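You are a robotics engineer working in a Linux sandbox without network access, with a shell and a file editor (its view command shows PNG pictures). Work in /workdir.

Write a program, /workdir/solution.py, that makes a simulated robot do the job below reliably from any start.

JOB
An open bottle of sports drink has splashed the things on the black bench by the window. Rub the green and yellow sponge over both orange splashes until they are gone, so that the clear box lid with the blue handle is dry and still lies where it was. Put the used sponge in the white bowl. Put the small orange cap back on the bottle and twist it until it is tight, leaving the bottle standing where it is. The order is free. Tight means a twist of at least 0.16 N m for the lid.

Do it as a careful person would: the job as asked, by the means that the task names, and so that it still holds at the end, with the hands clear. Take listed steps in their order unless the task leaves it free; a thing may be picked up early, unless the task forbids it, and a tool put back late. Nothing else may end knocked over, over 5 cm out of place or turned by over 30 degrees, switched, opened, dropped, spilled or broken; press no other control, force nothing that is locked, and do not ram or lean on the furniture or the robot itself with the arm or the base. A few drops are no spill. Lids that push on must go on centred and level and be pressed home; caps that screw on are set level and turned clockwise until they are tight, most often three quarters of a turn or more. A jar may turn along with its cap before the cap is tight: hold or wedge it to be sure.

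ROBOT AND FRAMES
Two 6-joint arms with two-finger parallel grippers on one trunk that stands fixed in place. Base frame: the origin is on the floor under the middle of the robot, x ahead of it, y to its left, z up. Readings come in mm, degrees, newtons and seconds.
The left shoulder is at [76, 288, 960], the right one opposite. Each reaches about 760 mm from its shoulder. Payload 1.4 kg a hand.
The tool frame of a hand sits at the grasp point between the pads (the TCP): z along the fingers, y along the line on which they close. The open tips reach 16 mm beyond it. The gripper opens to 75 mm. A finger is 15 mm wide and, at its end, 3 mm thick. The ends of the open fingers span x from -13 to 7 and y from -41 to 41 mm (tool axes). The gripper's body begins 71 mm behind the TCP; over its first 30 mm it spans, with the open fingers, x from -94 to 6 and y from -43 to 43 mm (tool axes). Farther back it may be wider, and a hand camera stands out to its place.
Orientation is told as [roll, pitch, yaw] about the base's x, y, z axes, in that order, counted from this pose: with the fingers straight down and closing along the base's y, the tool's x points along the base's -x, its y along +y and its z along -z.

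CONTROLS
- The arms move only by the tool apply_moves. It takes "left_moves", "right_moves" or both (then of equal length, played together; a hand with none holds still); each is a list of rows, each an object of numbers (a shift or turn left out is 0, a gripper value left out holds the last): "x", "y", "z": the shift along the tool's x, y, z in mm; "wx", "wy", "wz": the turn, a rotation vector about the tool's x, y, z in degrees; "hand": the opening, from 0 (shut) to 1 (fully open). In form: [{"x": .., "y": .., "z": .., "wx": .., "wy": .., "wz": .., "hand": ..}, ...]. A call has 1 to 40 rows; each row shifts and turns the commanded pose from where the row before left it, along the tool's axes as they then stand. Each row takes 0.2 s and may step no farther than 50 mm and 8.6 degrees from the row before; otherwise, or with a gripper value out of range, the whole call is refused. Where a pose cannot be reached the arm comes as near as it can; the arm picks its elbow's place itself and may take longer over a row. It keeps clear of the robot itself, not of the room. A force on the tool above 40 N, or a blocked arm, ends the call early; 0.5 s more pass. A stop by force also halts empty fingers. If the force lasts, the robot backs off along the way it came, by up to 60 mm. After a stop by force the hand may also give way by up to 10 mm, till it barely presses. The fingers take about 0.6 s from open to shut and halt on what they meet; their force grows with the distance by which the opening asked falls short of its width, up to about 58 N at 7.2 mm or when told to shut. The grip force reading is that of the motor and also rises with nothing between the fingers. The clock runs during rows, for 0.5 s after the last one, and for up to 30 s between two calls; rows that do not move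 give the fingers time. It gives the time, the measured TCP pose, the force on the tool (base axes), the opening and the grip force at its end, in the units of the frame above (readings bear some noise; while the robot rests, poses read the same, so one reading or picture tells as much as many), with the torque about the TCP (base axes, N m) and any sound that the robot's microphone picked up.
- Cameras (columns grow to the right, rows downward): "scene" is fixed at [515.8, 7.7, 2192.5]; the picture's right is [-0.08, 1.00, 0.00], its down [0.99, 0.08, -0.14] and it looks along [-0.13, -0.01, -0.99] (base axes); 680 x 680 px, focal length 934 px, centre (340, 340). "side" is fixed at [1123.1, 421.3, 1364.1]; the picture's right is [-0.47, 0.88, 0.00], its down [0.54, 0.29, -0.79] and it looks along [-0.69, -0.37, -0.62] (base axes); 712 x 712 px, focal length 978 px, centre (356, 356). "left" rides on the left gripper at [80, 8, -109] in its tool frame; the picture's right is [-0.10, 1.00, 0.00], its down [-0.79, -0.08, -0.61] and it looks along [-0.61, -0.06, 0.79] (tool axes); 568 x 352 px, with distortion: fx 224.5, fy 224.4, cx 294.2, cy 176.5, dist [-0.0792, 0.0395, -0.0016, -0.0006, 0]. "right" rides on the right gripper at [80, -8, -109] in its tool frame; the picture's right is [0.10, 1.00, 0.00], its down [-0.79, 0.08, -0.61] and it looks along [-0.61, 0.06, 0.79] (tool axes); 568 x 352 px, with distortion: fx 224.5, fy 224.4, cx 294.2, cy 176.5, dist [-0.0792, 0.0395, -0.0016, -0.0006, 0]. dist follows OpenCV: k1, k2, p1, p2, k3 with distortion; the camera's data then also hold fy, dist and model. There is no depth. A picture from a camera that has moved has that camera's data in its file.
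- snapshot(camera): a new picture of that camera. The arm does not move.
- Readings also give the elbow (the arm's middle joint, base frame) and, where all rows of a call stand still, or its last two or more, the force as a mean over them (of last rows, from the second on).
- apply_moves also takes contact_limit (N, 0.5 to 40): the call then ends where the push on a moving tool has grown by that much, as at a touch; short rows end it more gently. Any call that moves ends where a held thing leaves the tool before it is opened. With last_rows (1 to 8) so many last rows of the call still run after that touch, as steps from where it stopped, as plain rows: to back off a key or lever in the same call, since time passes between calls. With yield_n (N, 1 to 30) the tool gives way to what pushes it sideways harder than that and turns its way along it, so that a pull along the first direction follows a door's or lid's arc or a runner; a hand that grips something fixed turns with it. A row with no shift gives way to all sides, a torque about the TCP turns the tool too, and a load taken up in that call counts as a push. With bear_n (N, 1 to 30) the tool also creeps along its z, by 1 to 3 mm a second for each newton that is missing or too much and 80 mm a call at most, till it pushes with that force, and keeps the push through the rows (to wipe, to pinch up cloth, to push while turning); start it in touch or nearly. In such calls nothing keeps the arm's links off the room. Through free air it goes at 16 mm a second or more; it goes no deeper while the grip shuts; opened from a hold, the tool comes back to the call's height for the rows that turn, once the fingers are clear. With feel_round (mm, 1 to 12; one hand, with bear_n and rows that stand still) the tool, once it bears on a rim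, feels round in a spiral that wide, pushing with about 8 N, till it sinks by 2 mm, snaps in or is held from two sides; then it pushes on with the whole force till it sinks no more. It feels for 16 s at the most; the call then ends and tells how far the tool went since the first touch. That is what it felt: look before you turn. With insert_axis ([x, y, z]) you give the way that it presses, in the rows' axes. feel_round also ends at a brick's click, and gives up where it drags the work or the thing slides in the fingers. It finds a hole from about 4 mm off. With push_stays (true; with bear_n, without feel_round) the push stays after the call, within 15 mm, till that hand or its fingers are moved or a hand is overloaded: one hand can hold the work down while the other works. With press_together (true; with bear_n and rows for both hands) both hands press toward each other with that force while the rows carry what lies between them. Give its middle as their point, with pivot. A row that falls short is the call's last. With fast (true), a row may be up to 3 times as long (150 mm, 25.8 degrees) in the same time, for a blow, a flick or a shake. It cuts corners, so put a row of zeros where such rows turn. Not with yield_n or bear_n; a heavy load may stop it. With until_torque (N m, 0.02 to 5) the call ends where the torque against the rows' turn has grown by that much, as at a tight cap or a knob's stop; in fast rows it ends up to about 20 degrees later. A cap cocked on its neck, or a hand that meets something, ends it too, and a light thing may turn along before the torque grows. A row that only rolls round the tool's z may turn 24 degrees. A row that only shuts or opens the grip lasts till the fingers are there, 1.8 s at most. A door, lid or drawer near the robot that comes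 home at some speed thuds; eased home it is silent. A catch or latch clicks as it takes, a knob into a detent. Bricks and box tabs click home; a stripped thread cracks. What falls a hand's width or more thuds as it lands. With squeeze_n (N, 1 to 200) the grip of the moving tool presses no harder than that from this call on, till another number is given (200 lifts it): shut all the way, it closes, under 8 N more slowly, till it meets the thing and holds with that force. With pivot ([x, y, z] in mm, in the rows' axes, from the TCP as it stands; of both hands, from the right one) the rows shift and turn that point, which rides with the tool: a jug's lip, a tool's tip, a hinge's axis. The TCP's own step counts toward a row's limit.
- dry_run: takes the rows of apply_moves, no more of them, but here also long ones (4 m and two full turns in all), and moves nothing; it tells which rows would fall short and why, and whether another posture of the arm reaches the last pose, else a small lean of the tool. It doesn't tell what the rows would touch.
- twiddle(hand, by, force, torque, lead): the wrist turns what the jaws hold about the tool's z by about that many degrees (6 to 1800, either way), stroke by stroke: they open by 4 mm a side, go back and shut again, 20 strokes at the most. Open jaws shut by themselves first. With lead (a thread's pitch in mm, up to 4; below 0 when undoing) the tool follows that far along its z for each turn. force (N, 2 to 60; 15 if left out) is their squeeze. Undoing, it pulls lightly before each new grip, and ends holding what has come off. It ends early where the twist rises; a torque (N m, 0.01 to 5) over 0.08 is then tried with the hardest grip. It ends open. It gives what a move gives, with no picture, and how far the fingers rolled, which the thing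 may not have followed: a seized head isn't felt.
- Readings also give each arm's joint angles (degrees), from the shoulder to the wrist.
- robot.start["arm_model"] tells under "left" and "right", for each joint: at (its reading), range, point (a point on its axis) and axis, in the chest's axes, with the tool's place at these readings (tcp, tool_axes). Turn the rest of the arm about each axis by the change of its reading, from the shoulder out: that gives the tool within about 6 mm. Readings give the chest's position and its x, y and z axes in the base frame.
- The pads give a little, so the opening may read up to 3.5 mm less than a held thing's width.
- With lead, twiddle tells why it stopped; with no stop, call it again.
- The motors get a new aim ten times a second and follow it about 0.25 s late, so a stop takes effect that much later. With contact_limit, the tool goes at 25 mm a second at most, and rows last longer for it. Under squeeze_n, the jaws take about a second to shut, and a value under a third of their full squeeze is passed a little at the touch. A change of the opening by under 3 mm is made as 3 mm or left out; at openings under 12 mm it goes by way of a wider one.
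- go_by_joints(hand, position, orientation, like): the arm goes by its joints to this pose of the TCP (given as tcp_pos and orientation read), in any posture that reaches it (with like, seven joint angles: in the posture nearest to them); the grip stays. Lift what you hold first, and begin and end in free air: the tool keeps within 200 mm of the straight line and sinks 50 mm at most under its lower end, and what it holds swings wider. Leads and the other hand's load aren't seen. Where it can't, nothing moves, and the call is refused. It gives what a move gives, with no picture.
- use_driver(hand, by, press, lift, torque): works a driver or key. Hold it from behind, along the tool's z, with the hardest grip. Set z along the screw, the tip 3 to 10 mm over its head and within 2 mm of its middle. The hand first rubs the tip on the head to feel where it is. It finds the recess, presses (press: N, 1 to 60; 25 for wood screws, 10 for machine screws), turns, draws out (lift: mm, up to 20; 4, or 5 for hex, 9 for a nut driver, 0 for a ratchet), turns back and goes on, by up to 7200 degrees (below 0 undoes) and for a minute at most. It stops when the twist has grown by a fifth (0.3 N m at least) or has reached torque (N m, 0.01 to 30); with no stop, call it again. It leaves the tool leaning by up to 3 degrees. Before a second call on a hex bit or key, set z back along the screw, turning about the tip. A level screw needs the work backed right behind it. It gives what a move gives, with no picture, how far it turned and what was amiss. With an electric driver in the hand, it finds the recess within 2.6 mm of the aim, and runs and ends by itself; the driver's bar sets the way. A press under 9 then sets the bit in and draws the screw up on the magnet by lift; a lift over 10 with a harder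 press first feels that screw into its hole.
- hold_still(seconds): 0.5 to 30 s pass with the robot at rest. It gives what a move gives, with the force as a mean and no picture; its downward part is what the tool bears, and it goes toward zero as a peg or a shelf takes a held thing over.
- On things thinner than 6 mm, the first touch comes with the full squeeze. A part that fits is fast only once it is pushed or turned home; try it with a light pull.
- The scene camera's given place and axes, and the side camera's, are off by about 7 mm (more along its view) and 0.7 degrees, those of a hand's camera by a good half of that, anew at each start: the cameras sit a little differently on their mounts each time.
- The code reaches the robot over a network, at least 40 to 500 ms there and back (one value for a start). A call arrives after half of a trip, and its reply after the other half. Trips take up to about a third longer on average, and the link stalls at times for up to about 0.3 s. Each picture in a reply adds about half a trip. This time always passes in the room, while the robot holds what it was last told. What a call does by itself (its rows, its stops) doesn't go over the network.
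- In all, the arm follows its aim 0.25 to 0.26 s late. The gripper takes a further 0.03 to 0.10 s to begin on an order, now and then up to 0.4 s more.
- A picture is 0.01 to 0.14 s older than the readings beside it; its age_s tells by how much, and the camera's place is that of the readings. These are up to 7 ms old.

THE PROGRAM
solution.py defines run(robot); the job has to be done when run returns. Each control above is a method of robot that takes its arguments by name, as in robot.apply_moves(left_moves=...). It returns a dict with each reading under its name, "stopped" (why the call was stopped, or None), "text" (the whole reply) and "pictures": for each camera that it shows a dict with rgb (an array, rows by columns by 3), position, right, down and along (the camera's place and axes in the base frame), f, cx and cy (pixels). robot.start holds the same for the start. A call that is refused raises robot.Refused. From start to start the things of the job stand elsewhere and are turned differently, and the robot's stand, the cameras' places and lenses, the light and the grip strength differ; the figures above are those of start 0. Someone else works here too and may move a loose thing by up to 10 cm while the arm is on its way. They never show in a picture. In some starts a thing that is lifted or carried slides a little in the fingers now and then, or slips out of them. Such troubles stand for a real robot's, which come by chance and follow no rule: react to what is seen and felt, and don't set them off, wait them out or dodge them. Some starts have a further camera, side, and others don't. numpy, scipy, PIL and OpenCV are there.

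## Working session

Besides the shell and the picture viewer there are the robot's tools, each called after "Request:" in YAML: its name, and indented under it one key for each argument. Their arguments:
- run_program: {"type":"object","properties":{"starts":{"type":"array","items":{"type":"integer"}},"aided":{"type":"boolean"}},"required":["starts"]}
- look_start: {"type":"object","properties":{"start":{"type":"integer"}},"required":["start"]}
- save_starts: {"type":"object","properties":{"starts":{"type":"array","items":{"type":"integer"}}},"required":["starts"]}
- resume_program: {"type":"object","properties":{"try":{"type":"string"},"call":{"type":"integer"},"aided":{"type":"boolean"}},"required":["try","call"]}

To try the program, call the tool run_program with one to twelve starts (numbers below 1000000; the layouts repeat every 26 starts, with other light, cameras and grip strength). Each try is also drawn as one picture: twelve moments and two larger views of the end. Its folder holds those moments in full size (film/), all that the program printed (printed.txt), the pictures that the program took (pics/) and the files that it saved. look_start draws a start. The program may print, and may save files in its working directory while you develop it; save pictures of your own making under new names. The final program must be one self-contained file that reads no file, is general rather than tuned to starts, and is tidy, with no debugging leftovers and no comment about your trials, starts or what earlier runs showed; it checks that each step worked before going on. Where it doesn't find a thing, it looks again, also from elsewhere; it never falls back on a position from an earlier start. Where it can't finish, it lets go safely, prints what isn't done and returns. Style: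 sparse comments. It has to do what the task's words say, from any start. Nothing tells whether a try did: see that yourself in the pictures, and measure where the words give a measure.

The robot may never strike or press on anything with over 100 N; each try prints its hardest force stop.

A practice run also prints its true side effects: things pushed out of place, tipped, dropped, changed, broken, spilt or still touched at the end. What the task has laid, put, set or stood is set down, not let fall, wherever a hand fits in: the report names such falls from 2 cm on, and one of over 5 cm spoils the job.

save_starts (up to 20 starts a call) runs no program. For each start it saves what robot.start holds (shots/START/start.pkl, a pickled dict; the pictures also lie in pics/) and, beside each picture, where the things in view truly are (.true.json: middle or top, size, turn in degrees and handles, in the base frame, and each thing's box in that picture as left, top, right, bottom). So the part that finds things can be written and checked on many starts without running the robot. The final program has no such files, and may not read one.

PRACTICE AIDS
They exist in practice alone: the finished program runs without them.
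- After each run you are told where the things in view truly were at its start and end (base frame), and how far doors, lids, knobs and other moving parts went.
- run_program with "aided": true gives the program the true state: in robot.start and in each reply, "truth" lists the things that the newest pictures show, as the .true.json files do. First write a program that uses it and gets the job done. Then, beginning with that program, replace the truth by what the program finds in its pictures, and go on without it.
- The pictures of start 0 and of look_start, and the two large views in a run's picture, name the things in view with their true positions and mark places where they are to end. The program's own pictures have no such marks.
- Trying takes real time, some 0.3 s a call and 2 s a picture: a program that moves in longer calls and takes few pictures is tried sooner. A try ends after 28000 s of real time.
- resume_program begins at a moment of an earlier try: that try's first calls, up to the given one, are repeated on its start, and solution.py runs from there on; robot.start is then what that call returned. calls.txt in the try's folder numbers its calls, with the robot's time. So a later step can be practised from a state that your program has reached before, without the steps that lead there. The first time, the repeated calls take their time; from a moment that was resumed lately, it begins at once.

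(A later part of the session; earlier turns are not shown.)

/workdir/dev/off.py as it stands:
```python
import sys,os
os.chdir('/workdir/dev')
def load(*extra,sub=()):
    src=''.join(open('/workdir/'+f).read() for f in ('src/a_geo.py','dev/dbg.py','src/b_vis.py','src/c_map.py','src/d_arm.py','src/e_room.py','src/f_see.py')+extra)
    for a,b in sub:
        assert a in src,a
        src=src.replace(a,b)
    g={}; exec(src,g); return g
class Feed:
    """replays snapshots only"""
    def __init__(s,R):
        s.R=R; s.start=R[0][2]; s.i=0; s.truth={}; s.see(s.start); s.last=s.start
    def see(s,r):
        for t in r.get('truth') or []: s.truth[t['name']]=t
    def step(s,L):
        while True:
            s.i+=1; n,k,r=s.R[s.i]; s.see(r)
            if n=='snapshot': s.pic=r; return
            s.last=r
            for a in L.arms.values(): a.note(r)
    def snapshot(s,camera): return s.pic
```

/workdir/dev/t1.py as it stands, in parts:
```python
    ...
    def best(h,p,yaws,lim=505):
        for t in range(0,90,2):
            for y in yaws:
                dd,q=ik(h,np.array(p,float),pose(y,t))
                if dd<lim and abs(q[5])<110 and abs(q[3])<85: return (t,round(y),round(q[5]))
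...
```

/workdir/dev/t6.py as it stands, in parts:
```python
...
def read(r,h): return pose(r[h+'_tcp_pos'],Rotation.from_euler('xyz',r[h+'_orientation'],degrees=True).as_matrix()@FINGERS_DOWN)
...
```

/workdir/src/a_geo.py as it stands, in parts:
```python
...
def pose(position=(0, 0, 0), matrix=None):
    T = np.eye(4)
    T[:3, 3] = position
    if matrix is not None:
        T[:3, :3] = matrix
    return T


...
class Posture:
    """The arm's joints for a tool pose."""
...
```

```bash
cd /workdir; ls runs | tail -14; for s in 113 114 116; do echo == $s; ls runs/032_start$s; tail -5 runs/032_start$s/printed.txt; tail -4 runs/032_start$s/log.txt | cut -c1-220; tail -2 runs/032_start$s/calls.txt | cut -c1-200; done; ls -la --time-style=full-iso runs/032_start*/log.txt
```

```text
031_start31
031_start42
032_start105
032_start107
032_start108
032_start109
032_start110
032_start111
032_start112
032_start113
032_start114
032_start115
032_start116
032_start37
== 113
calls.txt
film
film.png
log.txt
pics
printed.txt
rec.pkl
solution.py
   feel [-0.7 -0.4 -2.8]
#143 snap right
   sight 0.96 -2.7 15 [ 0.  -1.7  2.8] [-0.4 -0.8]
SEAT 0 False [ 3.7 -1.4  0. ]
143 247.3 s snapshot
144 249.6 s apply_moves
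== 114
calls.txt
film
film.png
log.txt
pics
printed.txt
rec.pkl
solution.py
   sight 0.96 -1.0 22 [-0.1 -0.   0. ] [-1.3  2. ]
#143  r 5  t225 [418.9 -163.4 679.9] [11.1 -19.4 100.3] F [-2.4 -1.2 -1.1] M [-0.02 -0.02 0.01] op 30.6 36.6  (419,-160,668,155,11) (408,-163,546,-115,0) 
#144  r 2  t226 [416.6 -163.7 678.3] [11.3 -19.4 100.2] F [-1.7 -1 -0.9] M [0 -0.05 0.06] op 30.6 36.5  (416,-160,667,155,12) (408,-163,546,-115,0) 
   start [ 7.7 -0.4  7.7]
144 226.2 s apply_moves
145 234.1 s apply_moves
== 116
calls.txt
film
film.png
log.txt
pics
printed.txt
rec.pkl
solution.py
#159 go_by_joints r 0 {'hand': 'right', 'position': [377.0, -312.5, 662.2], 'orientation': [-1.5, -13.2, 88.2], 'like': [-1.4, 46.9, 0.0, 124.0, 7.5, 76.8, -89.2]} t290 [377.1 -312.2 662.7] [-1.5 -13.2 88.2] F [0.4 0.3 -
#160  r 4  t292 [373 -313.6 659.7] [-0.9 -13 87.9] F [1.5 1 23.4] M [0.33 0.36 -0.04] op 30.8 34.2  (374,-306,653,-166,0) (374,-305,547,-130,0) 
#161  r 2  t293 [372.9 -313.6 659.2] [-1 -13 87.9] F [1.1 0.7 27.3] M [0.26 0.33 -0.03] op 30.8 33.8  (374,-306,653,-166,0) (375,-306,546,-130,0) 
#162  r 2  t294 [373.3 -313.6 659.2] [-1.1 -13 87.9] F [0.2 0.8 27.4] M [0.3 0.2 -0.03] op 30.8 33.9  (374,-306,653,-166,0) (375,-306,546,-130,0) 
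162 293.9 s apply_moves
163 295.1 s apply_moves
-rw-r--r-- 1 agent agent 39309 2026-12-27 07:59:40.167600335 +0000 runs/032_start105/log.txt
-rw-r--r-- 1 agent agent 84858 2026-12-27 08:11:54.691627181 +0000 runs/032_start107/log.txt
-rw-r--r-- 1 agent agent 40746 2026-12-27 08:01:47.515604989 +0000 runs/032_start108/log.txt
-rw-r--r-- 1 agent agent 44664 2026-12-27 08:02:57.939607563 +0000 runs/032_start109/log.txt
-rw-r--r-- 1 agent agent 38650 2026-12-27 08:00:28.779602112 +0000 runs/032_start110/log.txt
-rw-r--r-- 1 agent agent 34389 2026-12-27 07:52:25.003584430 +0000 runs/032_start111/log.txt
-rw-r--r-- 1 agent agent 57395 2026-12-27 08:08:50.995620467 +0000 runs/032_start112/log.txt
-rw-r--r-- 1 agent agent 26960 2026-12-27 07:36:41.887549960 +0000 runs/032_start113/log.txt
-rw-r--r-- 1 agent agent 26530 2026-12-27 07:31:48.603539241 +0000 runs/032_start114/log.txt
-rw-r--r-- 1 agent agent 38823 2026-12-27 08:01:24.743604157 +0000 runs/032_start115/log.txt
-rw-r--r-- 1 agent agent 28321 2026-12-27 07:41:56.819561470 +0000 runs/032_start116/log.txt
-rw-r--r-- 1 agent agent 44856 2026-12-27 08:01:01.839603320 +0000 runs/032_start37/log.txt
```

```bash
cd /workdir; for s in 105 107 108 109 110 112 113 114 115 116 37; do echo == $s; grep -h "^TROUBLE\|^WET\|^STROKE\|^SEAT\|^IN BOWL\|^grasp\|^PASS\|^relay\|  grip " runs/032_start$s/log.txt | cut -c1-60 | tr '\n' ';' | cut -c1-700; echo; done
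```

```text
== 105
WET 806 0 [-100. -108.];grasp left [ 6. 20.  0.] 18 17;  grip [-0.2  0.   0.3] 53.6;WET 1266 0 [-100. -112.];WET 0 0 [];IN BOWL 0.23 -0.01;grasp 51.9 -30 20;  grip [-3.4 -0.2  1.5] 30.7;SEAT 0 False [ 3.9 -2.6  0. ];SEAT 1 True [ 0.1  0.2 -6.5];STROKE 166 0.0;STROKE 264 0.0;STROKE 277 0.31;

== 107
WET 718 0 [-102. -106.];grasp left [46. 30.  0.] 22 7;  grip [-0.9  0.   0.7] 51.4;WET 1179 0 [-100. -110.];WET 0 0 [];IN BOWL 0.2 -0.02;grasp 44.8 10 35;  grip [-4.2 -0.2  0.5] 30.4;relay 53.6 [ 439.06461005 -232.0343264 ];grasp 53.6 70 15;  grip [-1.6 -0.  -1.4] 30.6;SEAT 0 False [ 4.6  0.2 -0. ];SEAT 1 True [-0.1  0.3 -6.5];STROKE 167 0.0;STROKE 262 0.0;TROUBLE stopped in row 2 (right hand): the arm was blocked; ;STROKE 425 0.0;TROUBLE the cap is not on the bottle;TROUBLE right hand out of reach, approached as far as the ar;TROUBLE right hand out of reach, approached as far as the ar;TROUBLE right hand out of reach, approached as far as the ar;TROUBLE right hand out of reach, approached a

== 108
WET 981 0 [-100. -106.];grasp left [346.  35.   0.] 10 10;  grip [ 1.   0.  -0.9] 51.7;WET 1258 0 [-100. -110.];WET 0 0 [];IN BOWL 0.17 0.0;grasp 36.66676096922146 60 20;  grip [-0.5 -0.1  0.7] 30.3;SEAT 0 False [4.4 0.8 0. ];SEAT 1 True [-0.2  0.5 -6.5];STROKE 160 0.0;STROKE 264 0.0;STROKE 277 0.3;

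== 109
WET 967 0 [-100. -106.];grasp left [297.  25.   0.] 14 14;  grip [0.6 0.  0. ] 51.2;WET 1272 0 [-100. -110.];WET 0 0 [];IN BOWL 0.19 -0.01;grasp 38.883744543256945 70 40;  grip [-4.1 -0.1  3.2] 30.0;relay 49.75793009944067 [ 523.16951083 -182.38748364];grasp 51.12100113517034 30 15;  grip [-3.3 -0.   1. ] 30.8;SEAT 0 True [-0.   0.1 -6.5];STROKE 162 0.0;STROKE 259 0.0;STROKE 277 0.24;

== 110
WET 924 0 [-100. -106.];grasp left [ 8. 40.  0.] 7 7;  grip [-1.   0.   0.4] 52.6;WET 1440 0 [-100. -110.];WET 0 0 [];IN BOWL 0.15 -0.01;grasp 37.25780103532021 0 20;  grip [-2.7 -0.   0.8] 30.7;SEAT 0 False [ 2.5  0.6 -0. ];SEAT 1 True [-0.1  0.4 -6.5];STROKE 162 0.0;STROKE 265 0.0;STROKE 278 0.34;

== 112
WET 975 0 [-100. -108.];grasp left [36. 20.  0.] 19 16;  grip [ 0.2 -0.  -0.1] 53.5;WET 1265 0 [-100. -112.];WET 0 0 [];IN BOWL 0.24 -0.01;grasp 53.4 -80 15;  grip [-4.1  0.1  2.4] 30.7;TROUBLE the cap has turned in the fingers;grasp 44.003979379023754 70 5;  grip [-2.1 -0.1 -0.4] 30.7;TROUBLE the cap has turned in the fingers;grasp 42.32729535294377 120 5;  grip [-0.8 -0.  -0.3] 30.7;SEAT 0 False [ 2.9 -0.4  0. ];SEAT 1 True [-0.5 -0.3 -6.5];STROKE 161 0.0;STROKE 257 0.0;STROKE 276 0.18;

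== 113
WET 994 0 [-100. -106.];grasp left [ 7. 40.  0.] 14 14;  grip [-0.7 -0.   0.5] 50.6;WET 1230 0 [-100. -112.];WET 0 0 [];IN BOWL 0.12 -0.01;grasp 33.5646643028057 -30 0;  grip [-1.4 -0.1 -0.4] 30.7;SEAT 0 False [ 3.7 -1.4  0. ];

== 114
WET 470 0 [-102. -108.];grasp left [338.  20.   0.] 20 17;  grip [ 0.7  0.  -1.1] 53.3;WET 1163 0 [-100. -112.];WET 0 0 [];IN BOWL 0.24 -0.0;grasp 48.35342819277873 40 20;  grip [-1.1 -0.1 -0.6] 30.6;SEAT 0 False [ 4.2 -0.1 -0. ];

== 115
WET 954 0 [-100. -106.];grasp left [-1. 25.  0.] 14 13;  grip [0.3 0.  0.4] 51.7;WET 1313 0 [-100. -110.];WET 0 0 [];IN BOWL 0.18 -0.02;grasp 55.0 0 15;  grip [-1.5  0.1  0.1] 30.6;SEAT 0 False [6.4 0.8 0. ];SEAT 1 True [-0.3  0.2 -6.5];STROKE 163 0.0;STROKE 261 0.0;STROKE 273 0.29;

== 116
WET 990 0 [-100. -108.];grasp left [270.  35. -12.] 9 9;  grip [-1.7 -0.  -1.1] 53.6;WET 1309 0 [-100. -112.];WET 0 0 [];IN BOWL 0.16 -0.0;grasp 54.6 -20 15;  grip [-4.4 -0.2 -0.5] 30.8;SEAT 0 False [ 3.9 -0.8  0. ];SEAT 1 True [-0.3  0.4 -6.5];

== 37
WET 916 0 [-100. -106.];grasp left [-1. 25.  0.] 14 13;  grip [-0.6  0.   0.9] 51.8;WET 1300 0 [-100. -110.];WET 0 0 [];IN BOWL 0.2 -0.01;grasp 55.0 0 15;  grip [-1.5 -0.1  1.8] 30.7;SEAT 0 False [3.8 1.1 0. ];SEAT 1 True [-0.3  0.4 -6.5];STROKE 160 0.0;STROKE 263 0.0;STROKE 282 0.26;
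```

```bash
cd /workdir; awk '/^STROKE 262/{f=1} f{print; n++} n>62{exit}' runs/032_start107/log.txt | cut -c1-230
```

```text
STROKE 262 0.0
#252  r 30  t611 [500.4 -320.7 688.5] [4.6 -18.7 83.1] F [-4.9 1.1 2] M [-0.06 0.01 -0.05] op 47.6 0.1  (501,-317,650,-155,0) (501,-317,546,-160,0) 
#253  r 5  t613 [500.6 -319.5 681] [4.6 -18.7 83.5] F [0.5 -0.2 0.4] M [0.02 0.1 -0.02] op 47.6 0.1  (501,-317,650,-155,0) (501,-317,546,-160,0) 
#254 snap right
recentre 0.98 [0.1 0.7] 0.61
#255  r 7  t616 [501.3 -320.5 663.2] [4.9 -18.5 83.3] F [-2.1 0.4 1.6] M [0.04 0.07 0] op 47.6 0.0  (501,-317,650,-155,0) (501,-317,546,-160,0) 
#256 snap right
recentre 0.85 [ 0.3 -0.7] 0.51
#257  r 1 {'squeeze_n': 40.0} t618 [502.8 -321.5 662.3] [4.4 -18.6 83.4] F [-0.6 -0.5 0] M [0 0.01 -0.04] op 30.4 36.6  (501,-317,650,-155,0) (501,-317,547,-160,0) 
#258  r 4  t620 [492.4 -321.8 657.1] [6.4 -18.2 82.7] F [-2.6 0.8 31.5] M [-0.04 -0.87 0.14] op 30.4 32.5  (501,-317,650,-155,0) (501,-317,546,-160,0) 
#259  r 2  t622 [500.9 -320.9 662.2] [4.8 -18.6 83.3] F [6.6 -0.7 -0.3] M [-0.04 0.02 0] op 30.4 32.7 STOP stopped in row 2 (right hand): the arm was blocked; the commanded pose is now the measured one (501,-317,650,-155,0) (501,-
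#260 go_by_joints r 0 {'hand': 'right', 'position': [500.9, -320.9, 662.2], 'orientation': [4.8, -18.6, 83.3], 'like': [-4.3, 66.8, 0.0, 75.5, 41.9, 71.2, -89.0]} t623 [502.3 -321 662.1] [4.5 -18.7 83.4] F [6.1 -1.3 -1] M [-0.02 0
TROUBLE stopped in row 2 (right hand): the arm was blocked; the commanded pose is now the measured one
#261 hold_still r 0 {'seconds': 0.5} t624 [502 -320.7 662.1] [4.5 -18.7 83.4] F [2.7 -1.2 0.2] M [-0.01 0.04 0] op 30.4 32.0  (501,-317,650,-155,0) (501,-317,547,-160,0) ['stops so far: 1']
#262 go_by_joints r 0 {'hand': 'right', 'position': [502.0, -320.7, 662.1], 'orientation': [4.5, -18.7, 83.4], 'like': [-4.2, 66.8, 0.0, 75.4, 41.8, 71.2, -89.0]} t626 [502 -320.6 662] [4.6 -18.7 83.4] F [-1.2 0.2 -0.4] M [-0.05 0
#263  r 1  t627 [502.1 -320.5 662] [4.6 -18.7 83.4] F [0.4 0.3 0.5] M [0.01 -0.02 0.01] op 54.4 0.0  (501,-317,650,-155,0) (501,-317,546,-160,0) ['stops so far: 1']
#264  r 9  t630 [499.5 -320 698.7] [5.3 -18.7 83.2] F [2 0.1 -2.9] M [0 -0.02 -0.01] op 54.4 0.0  (501,-317,650,-155,0) (501,-317,546,-160,0) ['stops so far: 1']
#265  r 30  t637 [504 -321.7 689.7] [4.4 -18.5 83.4] F [-2.2 0.2 0.9] M [0.03 0.05 0.02] op 54.4 0.0  (501,-317,650,-155,0) (501,-317,546,-160,0) ['stops so far: 1']
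#266  r 5  t639 [501.1 -320.4 680.7] [5 -18.6 83.3] F [-1.4 0.8 0.9] M [-0.02 0.04 0.03] op 54.4 0.0  (501,-317,650,-155,0) (501,-317,546,-160,0) ['stops so far: 1']
#267 snap right
recentre 0.98 [-0.   0.7] 0.6
#268  r 7  t642 [503.4 -320.4 662.5] [4.7 -18.7 83.4] F [-6.8 0 3.3] M [-0.07 -0.02 -0.02] op 54.4 0.1  (501,-317,650,-155,0) (501,-317,546,-160,0) ['stops so far: 1']
#269 snap right
recentre 0.85 [ 0.2 -0.6] 0.52
#270  r 1 {'squeeze_n': 40.0} t646 [503.4 -319.5 662.5] [4.8 -18.6 83.2] F [0.1 0.2 1.2] M [-0.04 -0.13 0.02] op 30.4 33.1  (502,-317,650,-156,0) (501,-317,547,-160,0) ['stops so far: 1']
#271 go_by_joints r 0 {'hand': 'right', 'position': [503.4, -319.5, 662.5], 'orientation': [4.8, -18.6, 83.2], 'like': [-4.1, 67.2, 0.0, 74.5, 42.5, 71.2, -88.8]} t647 [503.4 -319.6 662.6] [4.8 -18.6 83.2] F [0.7 -0.5 0] M [0.01 -
#272  r 4  t649 [492.5 -320.9 657.6] [6.6 -18.2 82.6] F [-1.9 -0.4 33.4] M [0.02 -0.72 0.1] op 30.4 32.6  (501,-317,650,-156,0) (501,-317,546,-160,0) ['stops so far: 1']
#273  r 2  t651 [501.2 -321.4 662.4] [4.7 -18.6 83.1] F [2.2 0.6 1.6] M [-0.01 0.02 -0.04] op 30.4 32.6  (501,-317,650,-156,0) (501,-317,547,-160,0) ['stops so far: 1']
#274  r 2  t652 [499.8 -321.4 662.5] [4.6 -18.6 83.1] F [3.7 0.6 0.7] M [0.01 -0.01 -0.04] op 30.4 32.7  (500,-317,650,-156,0) (500,-317,547,-160,0) ['stops so far: 1']
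#275  r 2  t653 [497.2 -323.1 662] [4.7 -17.8 75.4] F [2 -0.6 -0.8] M [0.02 -0.09 0.05] op 30.4 32.2  (498,-319,650,-163,0) (499,-319,547,-168,0) ['stops so far: 1']
#276  r 2  t655 [493 -323.8 661.8] [4.6 -16.9 68.1] F [3.4 -0.9 -1.3] M [-0.02 -0.21 0.04] op 30.4 32.1  (495,-321,650,-171,1) (496,-321,547,-176,1) ['stops so far: 1']
#277  r 2  t656 [486.2 -323.4 661.6] [5.1 -16 60.5] F [7.2 -2.3 -3.1] M [0 -0.16 0.1] op 30.4 32.6  (489,-321,650,-179,0) (489,-322,547,177,0) ['stops so far: 1']
#278  r 2  t658 [479.1 -324.2 661.4] [5.5 -14.9 53] F [1.3 -0.6 -1.5] M [0.01 -0.29 0.05] op 30.4 32.1  (483,-322,650,174,0) (483,-322,547,169,0) ['stops so far: 1']
#279  r 2  t660 [472.7 -324.6 661.5] [5.6 -14.3 45.8] F [6.4 -0.1 -3.4] M [-0.06 -0.23 0.1] op 30.4 32.7  (477,-321,650,167,1) (477,-321,547,162,0) ['stops so far: 1']
#280  r 2  t661 [463.7 -323.6 661.6] [6 -13 38.4] F [3.6 -0.4 -3.5] M [-0.02 -0.22 0.05] op 30.4 32.4  (468,-321,650,159,1) (467,-319,547,155,1) ['stops so far: 1']
#281  r 2  t662 [455.1 -323.2 662] [6.1 -11.8 31] F [5.4 -0.1 -5] M [-0.04 -0.18 0.11] op 30.4 32.2  (459,-321,651,152,2) (458,-318,547,147,2) ['stops so far: 1']
#282  r 2  t664 [445.9 -322.6 662.4] [6.3 -10.3 23.4] F [6.4 -1.6 -6.6] M [-0.06 -0.09 0.05] op 30.4 32.4  (450,-320,651,144,3) (448,-316,547,140,2) ['stops so far: 1']
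#283  r 2  t665 [435.8 -322 662.8] [6.3 -8.9 15.9] F [2.4 -0.4 -5.2] M [0 -0.08 0.06] op 30.4 32.2  (440,-320,651,137,3) (437,-316,548,132,3) ['stops so far: 1']
#284  r 2  t667 [425.1 -321.9 663.4] [6 -7.4 8.2] F [4.2 0.6 -4.9] M [-0.01 -0.03 0.05] op 30.4 32.0  (430,-320,651,129,4) (425,-315,548,124,4) ['stops so far: 1']
#285  r 2  t668 [414.2 -321.5 663.9] [5.3 -5.9 0.5] F [4.1 -1.2 -5.6] M [0.05 0.06 0.06] op 30.4 32.3  (419,-321,651,121,4) (413,-316,548,117,4) ['stops so far: 1']
#286  r 2  t670 [405.6 -321.6 664.5] [4.3 -4.6 -7.3] F [3.3 0.8 -6.9] M [0.07 0.08 0.03] op 30.4 32.6  (410,-322,652,113,5) (403,-317,548,108,5) ['stops so far: 1']
#287  r 2  t671 [401 -322.2 666.1] [3.3 -4.5 -15.1] F [1.3 -0.1 -7.1] M [0.03 0.04 0.07] op 30.4 32.7  (406,-323,654,105,4) (400,-319,550,101,4) ['stops so far: 1']
#288  r 2  t672 [395.9 -322.7 669] [2.3 -4.6 -22.9] F [3.1 -1.1 -6.5] M [0.02 0.09 0.09] op 30.4 32.8  (401,-325,656,97,4) (396,-320,553,93,4) ['stops so far: 1']
#289  r 2  t674 [389.4 -322 672.2] [1.3 -4.3 -30.9] F [4.4 0 -9.2] M [0.01 0.09 0.07] op 30.4 32.5  (394,-325,659,89,4) (390,-320,556,84,4) ['stops so far: 1']
#290  r 2  t675 [384.9 -321.3 675] [0.3 -4.3 -38.6] F [3.1 -0.3 -8.1] M [-0.03 0.02 0.01] op 30.4 32.8  (390,-325,662,81,4) (385,-320,559,77,4) ['stops so far: 1']
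#291  r 2  t677 [380 -321.3 678.4] [-0.5 -4.6 -46.4] F [2.4 -0.2 -7.2] M [0.05 0.03 0.01] op 30.4 32.4  (385,-326,666,73,4) (382,-320,562,69,3) ['stops so far: 1']
#292  r 2  t678 [375.9 -321 682.2] [-1.4 -5.2 -54.4] F [2.7 0.8 -7.7] M [0.06 0.01 0.07] op 30.4 31.8  (381,-326,670,65,3) (378,-321,566,61,3) ['stops so far: 1']
#293  r 2  t679 [370.3 -319.8 685.5] [-2.1 -5.6 -62.3] F [2 -0.2 -6.4] M [0.09 0.01 0.06] op 30.4 33.2  (375,-325,673,57,3) (373,-321,570,53,3) ['stops so far: 1']
#294  r 2  t681 [364.6 -319.2 690.3] [-2.7 -6.1 -69.8] F [2.3 0.3 -6.5] M [0.03 0 0.1] op 30.4 32.1  (368,-325,678,50,3) (367,-321,574,45,3) ['stops so far: 1']
#295  r 2  t682 [357.1 -317.8 692.6] [-3.9 -6.4 -77.5] F [-0.2 -0.3 -5.6] M [0.07 0.05 0.07] op 30.4 32.0  (361,-325,680,42,3) (359,-320,577,37,3) ['stops so far: 1']
TORQUES -0.04 [0.05, 0.04, 0.1, 0.05, 0.1, 0.05, 0.11, 0.05, 0.06, 0.05, 0.06, 0.03, 0.07, 0.09, 0.07, 0.01, 0.01, 0.07, 0.06, 0.1, 0.07]
#296  r 2  t684 [379.6 -321.1 715.8] [1.6 -7.4 -78.7] F [1.3 0.6 -6.8] M [-0.02 0.07 -0.04] op 30.4 32.6  (384,-328,705,41,5) (392,-323,602,37,5) ['stops so far: 1']
#297  r 2  t685 [399.1 -323.5 749.2] [7.1 -7.8 -79.6] F [0.4 0.7 -5.8] M [-0.04 0.05 -0.05] op 30.4 32.2  (404,-331,741,42,10) (421,-325,639,37,10) ['stops so far: 1']
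#298  r 2  t686 [417.6 -326.4 790.7] [13.7 -8.6 -80.9] F [0.8 1 -5.4] M [-0.04 0.16 -0.05] op 30.4 32.1  (423,-333,785,43,17) (452,-327,686,38,16) ['stops so far: 1']
#299  r 3  t688 [431.4 -330.3 839.2] [21.2 -9.2 -82.6] F [2.6 0.6 -7.5] M [-0.1 0.19 0.01] op 30.4 32.1  (437,-337,837,44,24) (478,-330,742,39,24) ['stops so far: 1']
#300  r 1  t689 [443.1 -330.5 848] [24.6 -9.5 -82.8] F [-0.3 0.6 -3.4] M [-0.07 0.15 0.01] op 47.6 0.0  (437,-337,837,44,24) (629,-284,472,101,90) ['heard: thud, thud', 'stops so far: 1']
#301  r 8  t692 [459.6 -337.7 945.7] [38.2 -12.4 -86.3] F [-1 1.4 -2.8] M [0.02 -0.07 -0.01] op 47.6 0.1  (437,-337,837,44,24) (626,-271,472,-76,90) ['stops so far: 1']
STROKE 425 0.0
#302  r 34  t700 [560.8 -324.9 782.2] [-9.9 -20.5 87.6] F [-8.6 1.6 1.1] M [-0.07 0 -0.04] op 47.6 0.0  (727,-246,472,-76,90) (626,-271,472,-76,90) ['stops so far: 1']
#303  r 24  t706 [561.4 -324.9 774.9] [-9.5 -20.7 87.3] F [-8.1 1.2 0.8] M [-0.07 -0.04 -0.02] op 47.6 0.0  (727,-246,472,-76,90) (626,-271,472,-76,90) ['stops so far: 1']
#304 snap right
recentre 0.0 [0. 0.] -0.09
TROUBLE the cap is not on the bottle
```

```bash
cd /workdir/dev; cat > t25.py <<'E'
import pickle,numpy as np
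def recs(d):
    f=open(f'/workdir/runs/{d}/rec.pkl','rb'); out=[]
    while True:
        try: out.append(pickle.load(f))
        except EOFError: return out
R=recs('032_start107')
for n in (257,258,259,272,273,274):
    name,k,r=R[n]
    print(n,[[round(v,1) for v in row.values()] for row in k.get('right_moves',[])])
    print([l for l in r['text'].split('\n') if not l.startswith(('left','chest'))]); print([k for k in r if not k.startswith(('left_','right_'))])
E
python t25.py; grep -B3 -A3 "^#2[0-9][0-9]  r 4 " ../runs/032_start107/log.txt | grep "^#" | cut -c1-150 | head -30
```

```text
257 [[0.0, 0.0, 0.0, 0.0, 0.0, 0.0, 0.3]]
['time: 618.0', 'right_tcp_pos: [502.8, -321.5, 662.3]', 'right_orientation: [4.4, -18.6, 83.4]', 'right_contact_force: [-0.6, -0.5, 0.0]', 'right_mean force: [-1.78, 0.5, 1.38]', 'right_wrist_torque: [0.0, 0.01, -0.04]', 'right_opening: 30.4', 'right_grasp_force: 36.6', 'right_joint angles: [-4.3, 66.8, 0.0, 75.4, 41.6, 71.3, -89.0]', 'right_elbow: [322.0, -320.0, 1064.0]', "right joints allow a turn about the tool's z of: [210.0, -20.0]"]
['stopped', 'text', 'time', "right joints allow a turn about the tool's z of", 'chest position', 'chest axes', 'truth', 'pictures']
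258 [[9.5, 19.7, 17.9, -3.3, 0.5, 1.0], [9.3, 21.1, 21.9, -3.7, 0.6, 1.2], [9.1, 20.8, 21.9, -3.7, 0.6, 1.2], [8.8, 20.5, 21.8, -3.7, 0.6, 1.1]]
['time: 620.0', 'right_tcp_pos: [492.4, -321.8, 657.1]', 'right_orientation: [6.4, -18.2, 82.7]', 'right_contact_force: [-2.6, 0.8, 31.5]', 'right_wrist_torque: [-0.04, -0.87, 0.14]', 'right_opening: 30.4', 'right_grasp_force: 32.5', 'right_joint angles: [-4.3, 67.3, 0.0, 76.0, 42.5, 71.6, -88.9]', 'right_elbow: [323.1, -320.0, 1062.0]', "right joints allow a turn about the tool's z of: [210.0, -20.0]"]
['stopped', 'text', 'time', "right joints allow a turn about the tool's z of", 'chest position', 'chest axes', 'truth', 'pictures']
259 [[2.1, 4.7, 4.0, -0.8, 0.2, 0.2], [-0.8, -5.0, -1.4, 1.0, -0.1, -0.4]]
['time: 621.8', 'right_tcp_pos: [500.9, -320.9, 662.2]', 'right_orientation: [4.8, -18.6, 83.3]', 'right_contact_force: [6.6, -0.7, -0.3]', 'right_wrist_torque: [-0.04, 0.02, 0.0]', 'right_opening: 30.4', 'right_grasp_force: 32.7', 'right_joint angles: [-4.3, 66.8, 0.0, 75.5, 41.9, 71.2, -89.0]', 'right_elbow: [321.9, -319.0, 1064.1]', "right joints allow a turn about the tool's z of: [210.0, -20.0]", 'stops so far: 1', 'stopped in row 2 (right hand): the arm was blocked; the commanded pose is now the measured one']
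['stopped', 'text', 'time', "right joints allow a turn about the tool's z of", 'chest position', 'chest axes', 'stops so far', 'stopped in row 2 (right hand)', 'truth', 'pictures']
272 [[9.8, 20.8, 21.9, -3.6, 0.6, 1.2], [9.5, 20.6, 22.1, -3.7, 0.6, 1.2], [9.2, 20.3, 22.0, -3.7, 0.6, 1.1], [9.0, 20.1, 22.0, -3.7, 0.6, 1.1]]
['time: 648.7', 'right_tcp_pos: [492.5, -320.9, 657.6]', 'right_orientation: [6.6, -18.2, 82.6]', 'right_contact_force: [-1.9, -0.4, 33.4]', 'right_wrist_torque: [0.02, -0.72, 0.1]', 'right_opening: 30.4', 'right_grasp_force: 32.6', 'right_joint angles: [-4.2, 67.4, 0.0, 75.6, 42.9, 71.6, -88.8]', 'right_elbow: [323.0, -319.0, 1061.1]', "right joints allow a turn about the tool's z of: [210.0, -20.0]", 'stops so far: 1']
['stopped', 'text', 'time', "right joints allow a turn about the tool's z of", 'chest position', 'chest axes', 'stops so far', 'truth', 'pictures']
273 [[2.8, 5.5, 3.7, -0.7, 0.2, 0.1], [-0.8, -4.7, -1.4, 1.0, -0.1, -0.4]]
['time: 650.6', 'right_tcp_pos: [501.2, -321.4, 662.4]', 'right_orientation: [4.7, -18.6, 83.1]', 'right_contact_force: [2.2, 0.6, 1.6]', 'right_wrist_torque: [-0.01, 0.02, -0.04]', 'right_opening: 30.4', 'right_grasp_force: 32.6', 'right_joint angles: [-4.3, 66.7, 0.0, 75.6, 41.8, 71.2, -88.8]', 'right_elbow: [322.0, -320.0, 1064.0]', "right joints allow a turn about the tool's z of: [210.0, -20.0]", 'stops so far: 1']
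['stopped', 'text', 'time', "right joints allow a turn about the tool's z of", 'chest position', 'chest axes', 'stops so far', 'truth', 'pictures']
274 [[-1.2, -3.3, -4.0, 0.8, -0.3, -0.0], [0.7, 4.7, 1.1, -1.0, 0.1, 0.4]]
['time: 652.0', 'right_tcp_pos: [499.8, -321.4, 662.5]', 'right_orientation: [4.6, -18.6, 83.1]', 'right_contact_force: [3.7, 0.6, 0.7]', 'right_wrist_torque: [0.01, -0.01, -0.04]', 'right_opening: 30.4', 'right_grasp_force: 32.7', 'right_joint angles: [-4.3, 66.4, 0.0, 76.3, 41.3, 71.2, -88.9]', 'right_elbow: [321.1, -319.9, 1066.1]', "right joints allow a turn about the tool's z of: [210.0, -20.0]", 'stops so far: 1']
['stopped', 'text', 'time', "right joints allow a turn about the tool's z of", 'chest position', 'chest axes', 'stops so far', 'truth', 'pictures']
#228 snap right
#229  r 1 {'squeeze_n': 40.0} t570 [502.3 -321.2 662.6] [4.5 -18.6 83.4] F [-3.9 0.9 2.3] M [-0.03 -0.01 -0.05] op 30.6 36.6  (501,-317,651,-58,0) (50
#230  r 4  t572 [492.6 -321.7 657.9] [5.9 -18.2 83] F [2 -0.1 28.2] M [0.04 -0.56 0.04] op 30.6 36.6  (501,-317,651,-58,0) (501,-317,546,-159,0) 
#231  r 2  t574 [491.8 -321.3 657.4] [5.7 -18.2 83.1] F [-0.6 1 31] M [0.05 -0.53 0.05] op 30.6 36.5  (501,-317,651,-58,0) (501,-317,546,-159,0) 
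#232  r 2  t575 [491.9 -321.3 657.4] [5.7 -18.2 83.1] F [0.2 0.4 30.1] M [0.01 -0.64 0.07] op 30.6 36.4  (501,-317,651,-58,0) (501,-317,546,-159,0) 
#233  r 2  t577 [490.7 -322.2 656.9] [5.6 -17.5 75.7] F [-2 1.6 29.1] M [0.02 -0.59 0.21] op 30.6 36.3  (501,-317,651,-65,0) (501,-317,546,-159,0) 
#256 snap right
#257  r 1 {'squeeze_n': 40.0} t618 [502.8 -321.5 662.3] [4.4 -18.6 83.4] F [-0.6 -0.5 0] M [0 0.01 -0.04] op 30.4 36.6  (501,-317,650,-155,0) (501,-31
#258  r 4  t620 [492.4 -321.8 657.1] [6.4 -18.2 82.7] F [-2.6 0.8 31.5] M [-0.04 -0.87 0.14] op 30.4 32.5  (501,-317,650,-155,0) (501,-317,546,-160,0)
#259  r 2  t622 [500.9 -320.9 662.2] [4.8 -18.6 83.3] F [6.6 -0.7 -0.3] M [-0.04 0.02 0] op 30.4 32.7 STOP stopped in row 2 (right hand): the arm was 
#260 go_by_joints r 0 {'hand': 'right', 'position': [500.9, -320.9, 662.2], 'orientation': [4.8, -18.6, 83.3], 'like': [-4.3, 66.8, 0.0, 75.5, 41.9, 7
#270  r 1 {'squeeze_n': 40.0} t646 [503.4 -319.5 662.5] [4.8 -18.6 83.2] F [0.1 0.2 1.2] M [-0.04 -0.13 0.02] op 30.4 33.1  (502,-317,650,-156,0) (501
#271 go_by_joints r 0 {'hand': 'right', 'position': [503.4, -319.5, 662.5], 'orientation': [4.8, -18.6, 83.2], 'like': [-4.1, 67.2, 0.0, 74.5, 42.5, 7
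#272  r 4  t649 [492.5 -320.9 657.6] [6.6 -18.2 82.6] F [-1.9 -0.4 33.4] M [0.02 -0.72 0.1] op 30.4 32.6  (501,-317,650,-156,0) (501,-317,546,-160,0) 
#273  r 2  t651 [501.2 -321.4 662.4] [4.7 -18.6 83.1] F [2.2 0.6 1.6] M [-0.01 0.02 -0.04] op 30.4 32.6  (501,-317,650,-156,0) (501,-317,547,-160,0) [
#274  r 2  t652 [499.8 -321.4 662.5] [4.6 -18.6 83.1] F [3.7 0.6 0.7] M [0.01 -0.01 -0.04] op 30.4 32.7  (500,-317,650,-156,0) (500,-317,547,-160,0) [
#275  r 2  t653 [497.2 -323.1 662] [4.7 -17.8 75.4] F [2 -0.6 -0.8] M [0.02 -0.09 0.05] op 30.4 32.2  (498,-319,650,-163,0) (499,-319,547,-168,0) ['st
```

```bash
cd /workdir/dev; cat > t26.py <<'E'
import pickle,numpy as np,glob,os
from off import load
g=load(); pose,Rotation,FD,Posture,tb=g['pose'],g['Rotation'],g['FINGERS_DOWN'],g['Posture'],g['twist_between']
np.set_printoptions(suppress=True,linewidth=200,precision=1)
def recs(d):
    f=open(f'{d}/rec.pkl','rb')
    while True:
        try: yield pickle.load(f)
        except (EOFError,pickle.UnpicklingError): return
def rd(r,s='right'): return pose(r[s+'_tcp_pos'],Rotation.from_euler('xyz',r[s+'_orientation'],degrees=True).as_matrix()@FD)
for d in sorted(glob.glob('/workdir/runs/03[12]_*')):
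    C=None; best=[0,0,np.zeros(6)]; 
    for n,(name,k,r) in enumerate(recs(d)):
        if name=='start': C=rd(r); continue
        if name=='go_by_joints' and k['hand']=='right': C=pose(k['position'],Rotation.from_euler('xyz',k['orientation'],degrees=True).as_matrix()@FD)
        if 'right_moves' in k:
            for row in k['right_moves']: C=C@pose([row[a] for a in 'xyz'],g['rot']([row[a] for a in ('wx','wy','wz')]))
            t=tb(rd(r),C); L,A=np.linalg.norm(t[3:]),np.linalg.norm(t[:3]); q=Posture('right',C).joints-Posture('right',rd(r)).joints
            if r['stopped'] or d.endswith('107') and n in(258,272,273): print('   ',n,round(L),round(A,1),q,r['stopped'],r['right_contact_force'])
            elif r['right_contact_force'][2]>15: best=[max(best[0],L),max(best[1],A),np.maximum(best[2],abs(q))]
    print(os.path.basename(d),round(best[0]),round(best[1],1),best[2])
E
python t26.py 2>&1 | cut -c1-170
```

```text
031_start0 100 17.7 [0.3 7.2 2.9 8.5 4.1 2.1]
031_start18 117 19.5 [0.4 8.4 3.8 9.1 4.2 1.8]
031_start2 0 0 [0. 0. 0. 0. 0. 0.]
031_start20 119 18.2 [0.3 9.1 4.  6.7 4.4 2. ]
    168 176 35.4 [ 0.4  8.   2.4 24.  -7.2  1. ] stopped in row 2 (right hand): the arm was blocked; the commanded pose is now the measured one [-2.5, -0.2, 5.2]
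031_start31 157 31.0 [ 0.3  8.   3.3 19.4 14.6  1.6]
031_start42 103 16.9 [0.2 7.9 3.4 6.6 2.3 1.9]
032_start105 87 15.8 [0.4 6.7 2.7 8.  3.9 1.9]
    258 115 13.9 [ 0.  10.   4.1 -0.2 -1.9 -0.1] None [-2.6, 0.8, 31.5]
    259 127 15.2 [-0.1 10.7  5.  -0.6 -2.4 -0.2] stopped in row 2 (right hand): the arm was blocked; the commanded pose is now the measured one [6.6, -0.7, -0.3]
    272 114 13.8 [ 0.1 10.2  3.6 -0.1 -2.   0.1] None [-1.9, -0.4, 33.4]
    273 127 15.3 [ 0.1 10.8  4.6 -0.2 -2.4 -0.2] None [2.2, 0.6, 1.6]
032_start107 133 20.4 [ 0.3 10.   4.6  7.   2.5  2.1]
032_start108 117 20.3 [0.3 8.2 3.7 9.7 4.2 2.1]
032_start109 103 16.8 [0.2 8.2 3.3 6.7 2.1 2.3]
032_start110 94 17.5 [0.3 6.9 2.5 9.2 4.  2.2]
032_start111 82 13.7 [0.3 6.9 2.5 5.2 1.4 1. ]
032_start112 85 15.1 [0.4 7.  2.7 7.  4.1 2.6]
032_start113 0 0 [0. 0. 0. 0. 0. 0.]
032_start114 0 0 [0. 0. 0. 0. 0. 0.]
032_start115 79 13.6 [0.4 6.7 2.6 5.7 2.4 1.9]
032_start116 56 7.6 [0.2 6.  1.9 0.4 1.4 0.2]
032_start37 80 13.9 [0.4 6.6 2.6 6.  2.2 2. ]
```

```bash
cd /workdir; awk '/^grasp 53.4/{f=1} f{print; n++} n>150{exit}' runs/032_start112/log.txt | grep -v "pred\|cand\|feel\|snap" | sed 's/ F \[.*op/ op/' | cut -c1-170 | head -75; for s in 105 108 110 113; do grep " l " runs/032_start$s/log.txt | grep -o "op [0-9.]* [0-9.]*" | awk '$2<60&&$2>31{printf "%s/%s ",$2,$3}' | cut -d' ' -f1,2,3,5,10,20,30,40; done
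```

```text
grasp 53.4 -80 15
#114  r 20  t278 [476 -144.6 774.8] [0.7 -15.1 -83.4] op 55.0 0.1  (480,-150,447,90,0) (386,-278,546,110,0) 
#115  r 11  t281 [477.5 -144.3 561] [0.8 -15.1 -83.3] op 55.0 0.1  (480,-150,447,90,0) (386,-278,546,110,0) 
#117  r 6  t284 [479.1 -143.9 490.9] [1 -15.1 -83.3] op 55.0 0.0  (480,-150,447,90,0) (386,-278,546,110,0) 
#119  r 9  t287 [478.8 -144.3 461.3] [1 -15.1 -83.4] op 55.0 0.1  (480,-150,447,90,0) (386,-278,546,110,0) 
#120  r 3  t290 [476.2 -145.5 458.5] [0.9 -15.2 -83.4] op 55.0 0.1  (480,-150,447,90,0) (386,-278,546,110,0) 
#121  r 3  t291 [476.2 -145.5 458.4] [0.2 -15 -83.2] op 55.0 0.0  (480,-150,447,90,0) (386,-278,546,110,0) 
  pick 0.42 [-0.   0.  -0.   1.2  0.7 -0.6]
#123  r 5  t293 [477.8 -145.7 459.7] [0.7 -14.9 -83.5] op 55.0 0.0  (480,-150,447,90,0) (386,-278,546,110,0) 
#124  r 2  t295 [478.9 -143.1 459.7] [0.9 -15 -83.4] op 55.0 0.0  (480,-150,447,90,0) (386,-278,546,110,0) 
#125  r 2  t296 [477.5 -145.3 459.9] [0.5 -15.1 -83.4] op 55.0 0.0  (480,-150,447,90,0) (386,-278,546,110,0) 
#126  r 2  t297 [479.9 -144.6 460.3] [1.1 -15.1 -83.6] op 55.0 0.0  (480,-150,447,90,0) (386,-278,546,110,0) 
#127  r 1 {'squeeze_n': 40.0} t300 [482.1 -144.4 461.6] [1.4 -15 -83.7] op 30.7 32.1  (482,-149,449,90,2) (386,-278,546,110,0) 
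  grip [-4.1  0.1  2.4] 30.7
#129  r 6  t302 [479.9 -145.8 479.1] [1.3 -15 -83.7] op 30.7 32.1  (479,-150,466,90,2) (386,-278,546,110,0) 
#130  r 13  t306 [476.2 -148.3 772.2] [0.8 -15.3 -83.3] op 30.7 32.3  (475,-152,760,90,1) (386,-278,546,110,0) 
#131  r 20  t312 [375.9 -276.3 775.7] [1.2 -15.7 1] op 30.7 32.6  (381,-276,764,175,2) (386,-278,546,110,0) 
#132  r 6  t314 [376.6 -277.2 710.5] [1 -15.4 1.3] op 30.7 32.6  (383,-277,699,175,2) (386,-278,546,110,0) 
#134  r 12  t318 [375.7 -284.3 708] [1.3 -15 43] op 30.7 32.4  (382,-281,696,-143,2) (386,-278,546,110,0) 
#136  r 12  t322 [379.9 -288.1 707.4] [1.6 -15.1 85.3] op 30.7 33.5  (385,-282,696,-101,2) (386,-278,546,110,0) 
#138  r 8  t324 [382.5 -288.4 681.5] [1.7 -15 85.2] op 30.7 32.4  (387,-282,670,-101,2) (386,-278,546,110,0) 
   sight 0.65 -6.3 25 [ 0.2 -1.2 -1.4] [0.1 0.7]
#140  r 7  t358 [383.4 -287.1 674.5] [1.5 -15 85.3] op 30.7 32.7  (388,-282,663,-101,2) (386,-278,546,110,0) 
#141  r 3  t389 [382.3 -286.5 671.3] [1.7 -14.7 85.5] op 30.7 32.4  (387,-282,660,-101,2) (386,-278,546,110,0) 
#142  r 3  t391 [383.1 -286.8 670.8] [1.6 -14.8 85.4] op 30.7 32.5  (388,-282,660,-101,2) (386,-278,547,110,0) 
TROUBLE the cap has turned in the fingers
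#144 hold_still r 0 {'seconds': 0.5} t393 [383.1 -286.8 670.8] [1.6 -14.8 85.4] op 30.7 32.8  (388,-282,660,-101,2) (386,-278,546,110,0) 
#145 go_by_joints r 0 {'hand': 'right', 'position': [383.1, -286.8, 670.8], 'orientation': [1.6, -14.8, 85.4], 'like': [2.3, 46.7, 0.0, 119.8, 13.3, 75.1, -83.3]} t394 [3
#146  r 9  t397 [381.7 -287 711.1] [2.1 -14.8 85.3] op 30.7 32.2  (386,-282,699,-101,2) (386,-278,546,110,0) 
#149  r 2  t400 [381.7 -287 711.1] [2.1 -14.8 85.3] op 30.7 32.3  (386,-282,700,-101,2) (386,-278,546,110,0) 
#150  r 17  t404 [337.7 -193.8 710.8] [1.3 -14.7 17.6] op 30.7 32.7  (344,-194,698,-168,2) (386,-278,546,110,0) 
#151  r 11  t407 [336.1 -194.8 483.3] [1.1 -14.4 17.1] op 30.7 32.8  (344,-195,470,-169,1) (386,-278,546,110,0) 
#153  r 7  t410 [336.1 -194.5 466.5] [1.4 -14.8 17.1] op 30.7 32.5  (344,-195,453,-169,2) (386,-278,546,110,0) 
#154  r 3  t412 [327 -197.9 462.7] [1.4 -13.9 17] op 30.7 32.3  (335,-199,449,-169,2) (386,-278,546,110,0) 
#155  r 3  t413 [329.1 -197.1 460.5] [1.4 -14.1 17.1] op 30.7 32.1  (337,-198,447,-169,2) (386,-278,546,110,0) 
#156  r 3  t414 [329.2 -196.9 460.3] [1.4 -13.9 17.1] op 30.7 32.6  (337,-198,447,-169,2) (386,-278,546,110,0) 
#157  r 2  t416 [329.5 -196.5 460.6] [1.4 -14 17.1] op 30.7 32.2  (337,-198,447,-169,2) (386,-278,546,110,0) 
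#158  r 1  t417 [329.4 -196.6 460.6] [1.4 -14 17.1] op 54.7 0.0  (337,-198,447,-169,0) (386,-278,546,110,0) 
#159  r 10  t420 [327.8 -197.7 514.9] [1.4 -13.6 17.2] op 54.7 0.0  (337,-198,447,-169,0) (386,-278,546,110,0) 
  NEW PLACE cap [ 334. -192.  443.]
#162  r 12  t425 [330.2 -198.8 770.8] [1.2 -13.6 17.5] op 54.7 0.1  (337,-198,447,-169,0) (386,-278,546,110,0) 
#163  r 11  t428 [402.1 -154.2 801] [-0.9 19.8 -3.6] op 54.7 0.1  (337,-198,447,-169,0) (386,-278,546,110,0) 
grasp 44.003979379023754 70 5
#166  r 18  t434 [332.5 -200.9 771.1] [0.3 -4.9 66] op 54.7 0.1  (337,-198,447,-169,0) (386,-278,546,110,0) 
#167  r 11  t437 [331 -200.8 559.6] [0.3 -4.9 66.3] op 54.7 0.1  (337,-198,447,-169,0) (386,-278,546,110,0) 
#169  r 6  t440 [329.9 -200.6 490.2] [0.2 -5 66.1] op 54.7 0.1  (337,-198,447,-169,0) (386,-278,546,110,0) 
53.6/4.3 50.2/4.8 50.2/4.4 50.2/4.8 50.2/4.8 50.5/5.3 50.2/4.7 50.2/4.7
51.7/4.9 51.7/4.7 51.7/4.5 51.7/4.8 52.0/5.1 52.0/5.0 52.0/5.5 52.0/4.9
52.6/4.9 49.4/4.8 49.4/4.6 49.4/4.6 49.6/5.6 49.4/4.9 49.4/5.1 49.4/5.0
50.6/4.9 50.6/4.6 50.6/4.4 50.6/4.2 50.6/5.3 50.6/5.2 50.6/3.7 50.6/4.5
```

```bash
cd /workdir; grep "sight\|pick\|fingers r" runs/032_start112/log.txt; grep -h "  pick\|   sight" runs/032_start1{05,07,08,09,10,13,14,15,16}/log.txt | awk '{printf "%s %s %s; ", $1,$2,($1=="sight"?$3:"")}'; cat > dev/crop.py <<'E'
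import sys,pickle,cv2,numpy as np
exec(open('/workdir/dev/pic.py').read().split('d,cols')[0])
ims=[];R={}
for a in sys.argv[1:]:
    d,n=a.split(':'); n=int(n)
    if d not in R: R[d]=recs(d)
    while not R[d][n][2]['pictures']: n+=1
    im=cv2.imdecode(list(R[d][n][2]['pictures'].values())[0]['png'],1)[...,::-1]
    ims.append(cv2.resize(np.ascontiguousarray(im[110:230,215:345]),None,fx=2.6,fy=2.6,interpolation=cv2.INTER_CUBIC))
cv2.imwrite('/workdir/dev/m0.png',np.hstack(ims))
E
python dev/crop.py 032_start112:122 032_start112:139 032_start112:143 032_start115:138
```

```text
  pick 0.97 [-0.   0.  -0.  -1.9 -1.4 -0.7]
fingers right 74.9 1.0 25
fingers right 29.5 1.0 28
  pick 0.42 [-0.   0.  -0.   1.2  0.7 -0.6]
   sight 0.65 -6.3 25 [ 0.2 -1.2 -1.4] [0.1 0.7]
  pick 0.9 [ 0.  -0.   0.  -1.   0.3  1.3]
  pick 0.9 [ 0.   0.  -0.  -0.7 -1.   0.2]
   sight 0.88 -1.5 24 [-0.2  0.   0. ] [ 0.1 -0.1]
   sight 0.88 -2.7 19 [ 0.1 -0.4  0.6] [-0.2  0. ]
   sight 1.0 -1.9 23 [0.  0.1 0. ] [-0.6 -0.5]
   sight 0.84 0.3 13 [-0.2  0.3  0. ] [-5.3  0.8]
pick 0.89 ; pick 0.9 ; sight 0.52 -5.9; sight 0.54 -5.3; sight 0.75 -2.6; sight 0.62 -3.2; pick 1.0 ; pick 0.9 ; pick 0.92 ; sight 0.96 -1.8; sight 1.0 -2.1; sight 1.0 -1.0; sight 0.96 -1.2; pick 0.94 ; pick 0.92 ; sight 1.0 -0.4; sight 1.0 -1.5; sight 0.93 -3.5; sight 0.81 -3.3; pick 0.88 ; pick 0.85 ; pick 0.95 ; sight 0.84 -3.4; sight 0.96 -2.8; pick 0.79 ; pick 0.78 ; sight 0.56 -3.9; sight 0.64 -3.8; sight 0.8 -3.8; sight 0.56 -4.3; pick 0.5 ; pick 0.88 ; sight 1.0 -2.1; sight 0.96 -2.7; pick 0.82 ; pick 0.92 ; sight 0.62 -4.0; sight 0.96 -0.8; sight 0.96 -1.0; pick 0.97 ; pick 0.82 ; sight 0.71 -3.4; sight 0.8 -3.3; sight 0.56 -4.5; sight 0.64 -4.5; pick 0.43 ; pick 0.9 ; sight 0.83 -3.4; sight 0.83 -3.2; sight 0.75 -4.1; sight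 0.78 -4.2; 
```

View /workdir/dev/m0.png

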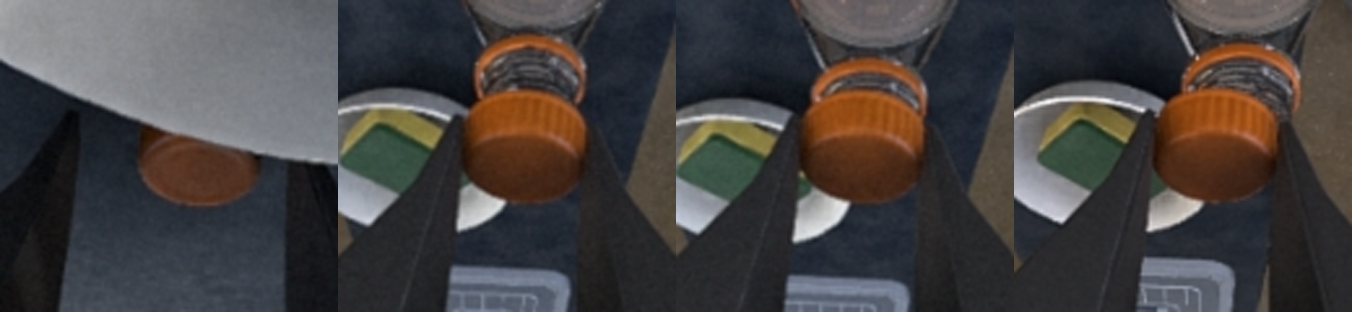

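```bash
cd /workdir; awk '/^TROUBLE the cap is not on/{f=1} f{print; n++} n>110{exit}' runs/032_start107/log.txt | grep -v "pred\|cand\|feel\|snap" | sed 's/ F \[.*op/ op/; s/{.hand.*} t/t/' | cut -c1-200 | head -30
```

```text
TROUBLE the cap is not on the bottle
#305 hold_still r 0 {'seconds': 0.5} t708 [561.6 -324.9 775.1] [-9.6 -20.6 87.3] ops so far: 1']
#306 go_by_joints r 0 t710 [562.2 -325.2 776] [-9.7 -20.6 87.3] ops so far: 1']
#307  r 1  t711 [562 -325.2 775.6] [-9.8 -20.6 87.3] ops so far: 1']
#310  r 23  t718 [382.5 -155.4 808.5] [1 25.9 2] ops so far: 1']
#313  r 18  t725 [384.9 -157.1 800.4] [5.2 2.4 71.9] ops so far: 1']
#316  r 27  t733 [380.3 -155.1 801.3] [-4 3.9 -48] ops so far: 1']
#319  r 14  t738 [401.5 -233.1 768.7] [0.6 -4.5 2.2] ops so far: 1']
#322  r 10  t743 [431.9 -78.7 799.8] [-0.7 14.8 1.7] ops so far: 1']
#323 go_by_joints r 0 t744 [435.2 -77.6 801.2] [-0.3 13.7 1.8] ops so far: 1']
TROUBLE right hand out of reach, approached as far as the arm can
#324 hold_still r 0 {'seconds': 0.5} t745 [433.8 -78.4 800.6] [-0.5 14.1 1.8] ops so far: 1']
#325 go_by_joints r 0 t746 [432.9 -78.7 798.8] [-0.6 14.4 1.7] ops so far: 1']
#326  r 1  t748 [432.8 -78.7 798.8] [-0.6 14.4 1.7] ops so far: 1']
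#329  r 7  t752 [379.5 -157.3 804.6] [1 25.9 2.1] ops so far: 1']
  NEW PLACE lid [553. 338. 447.]
```

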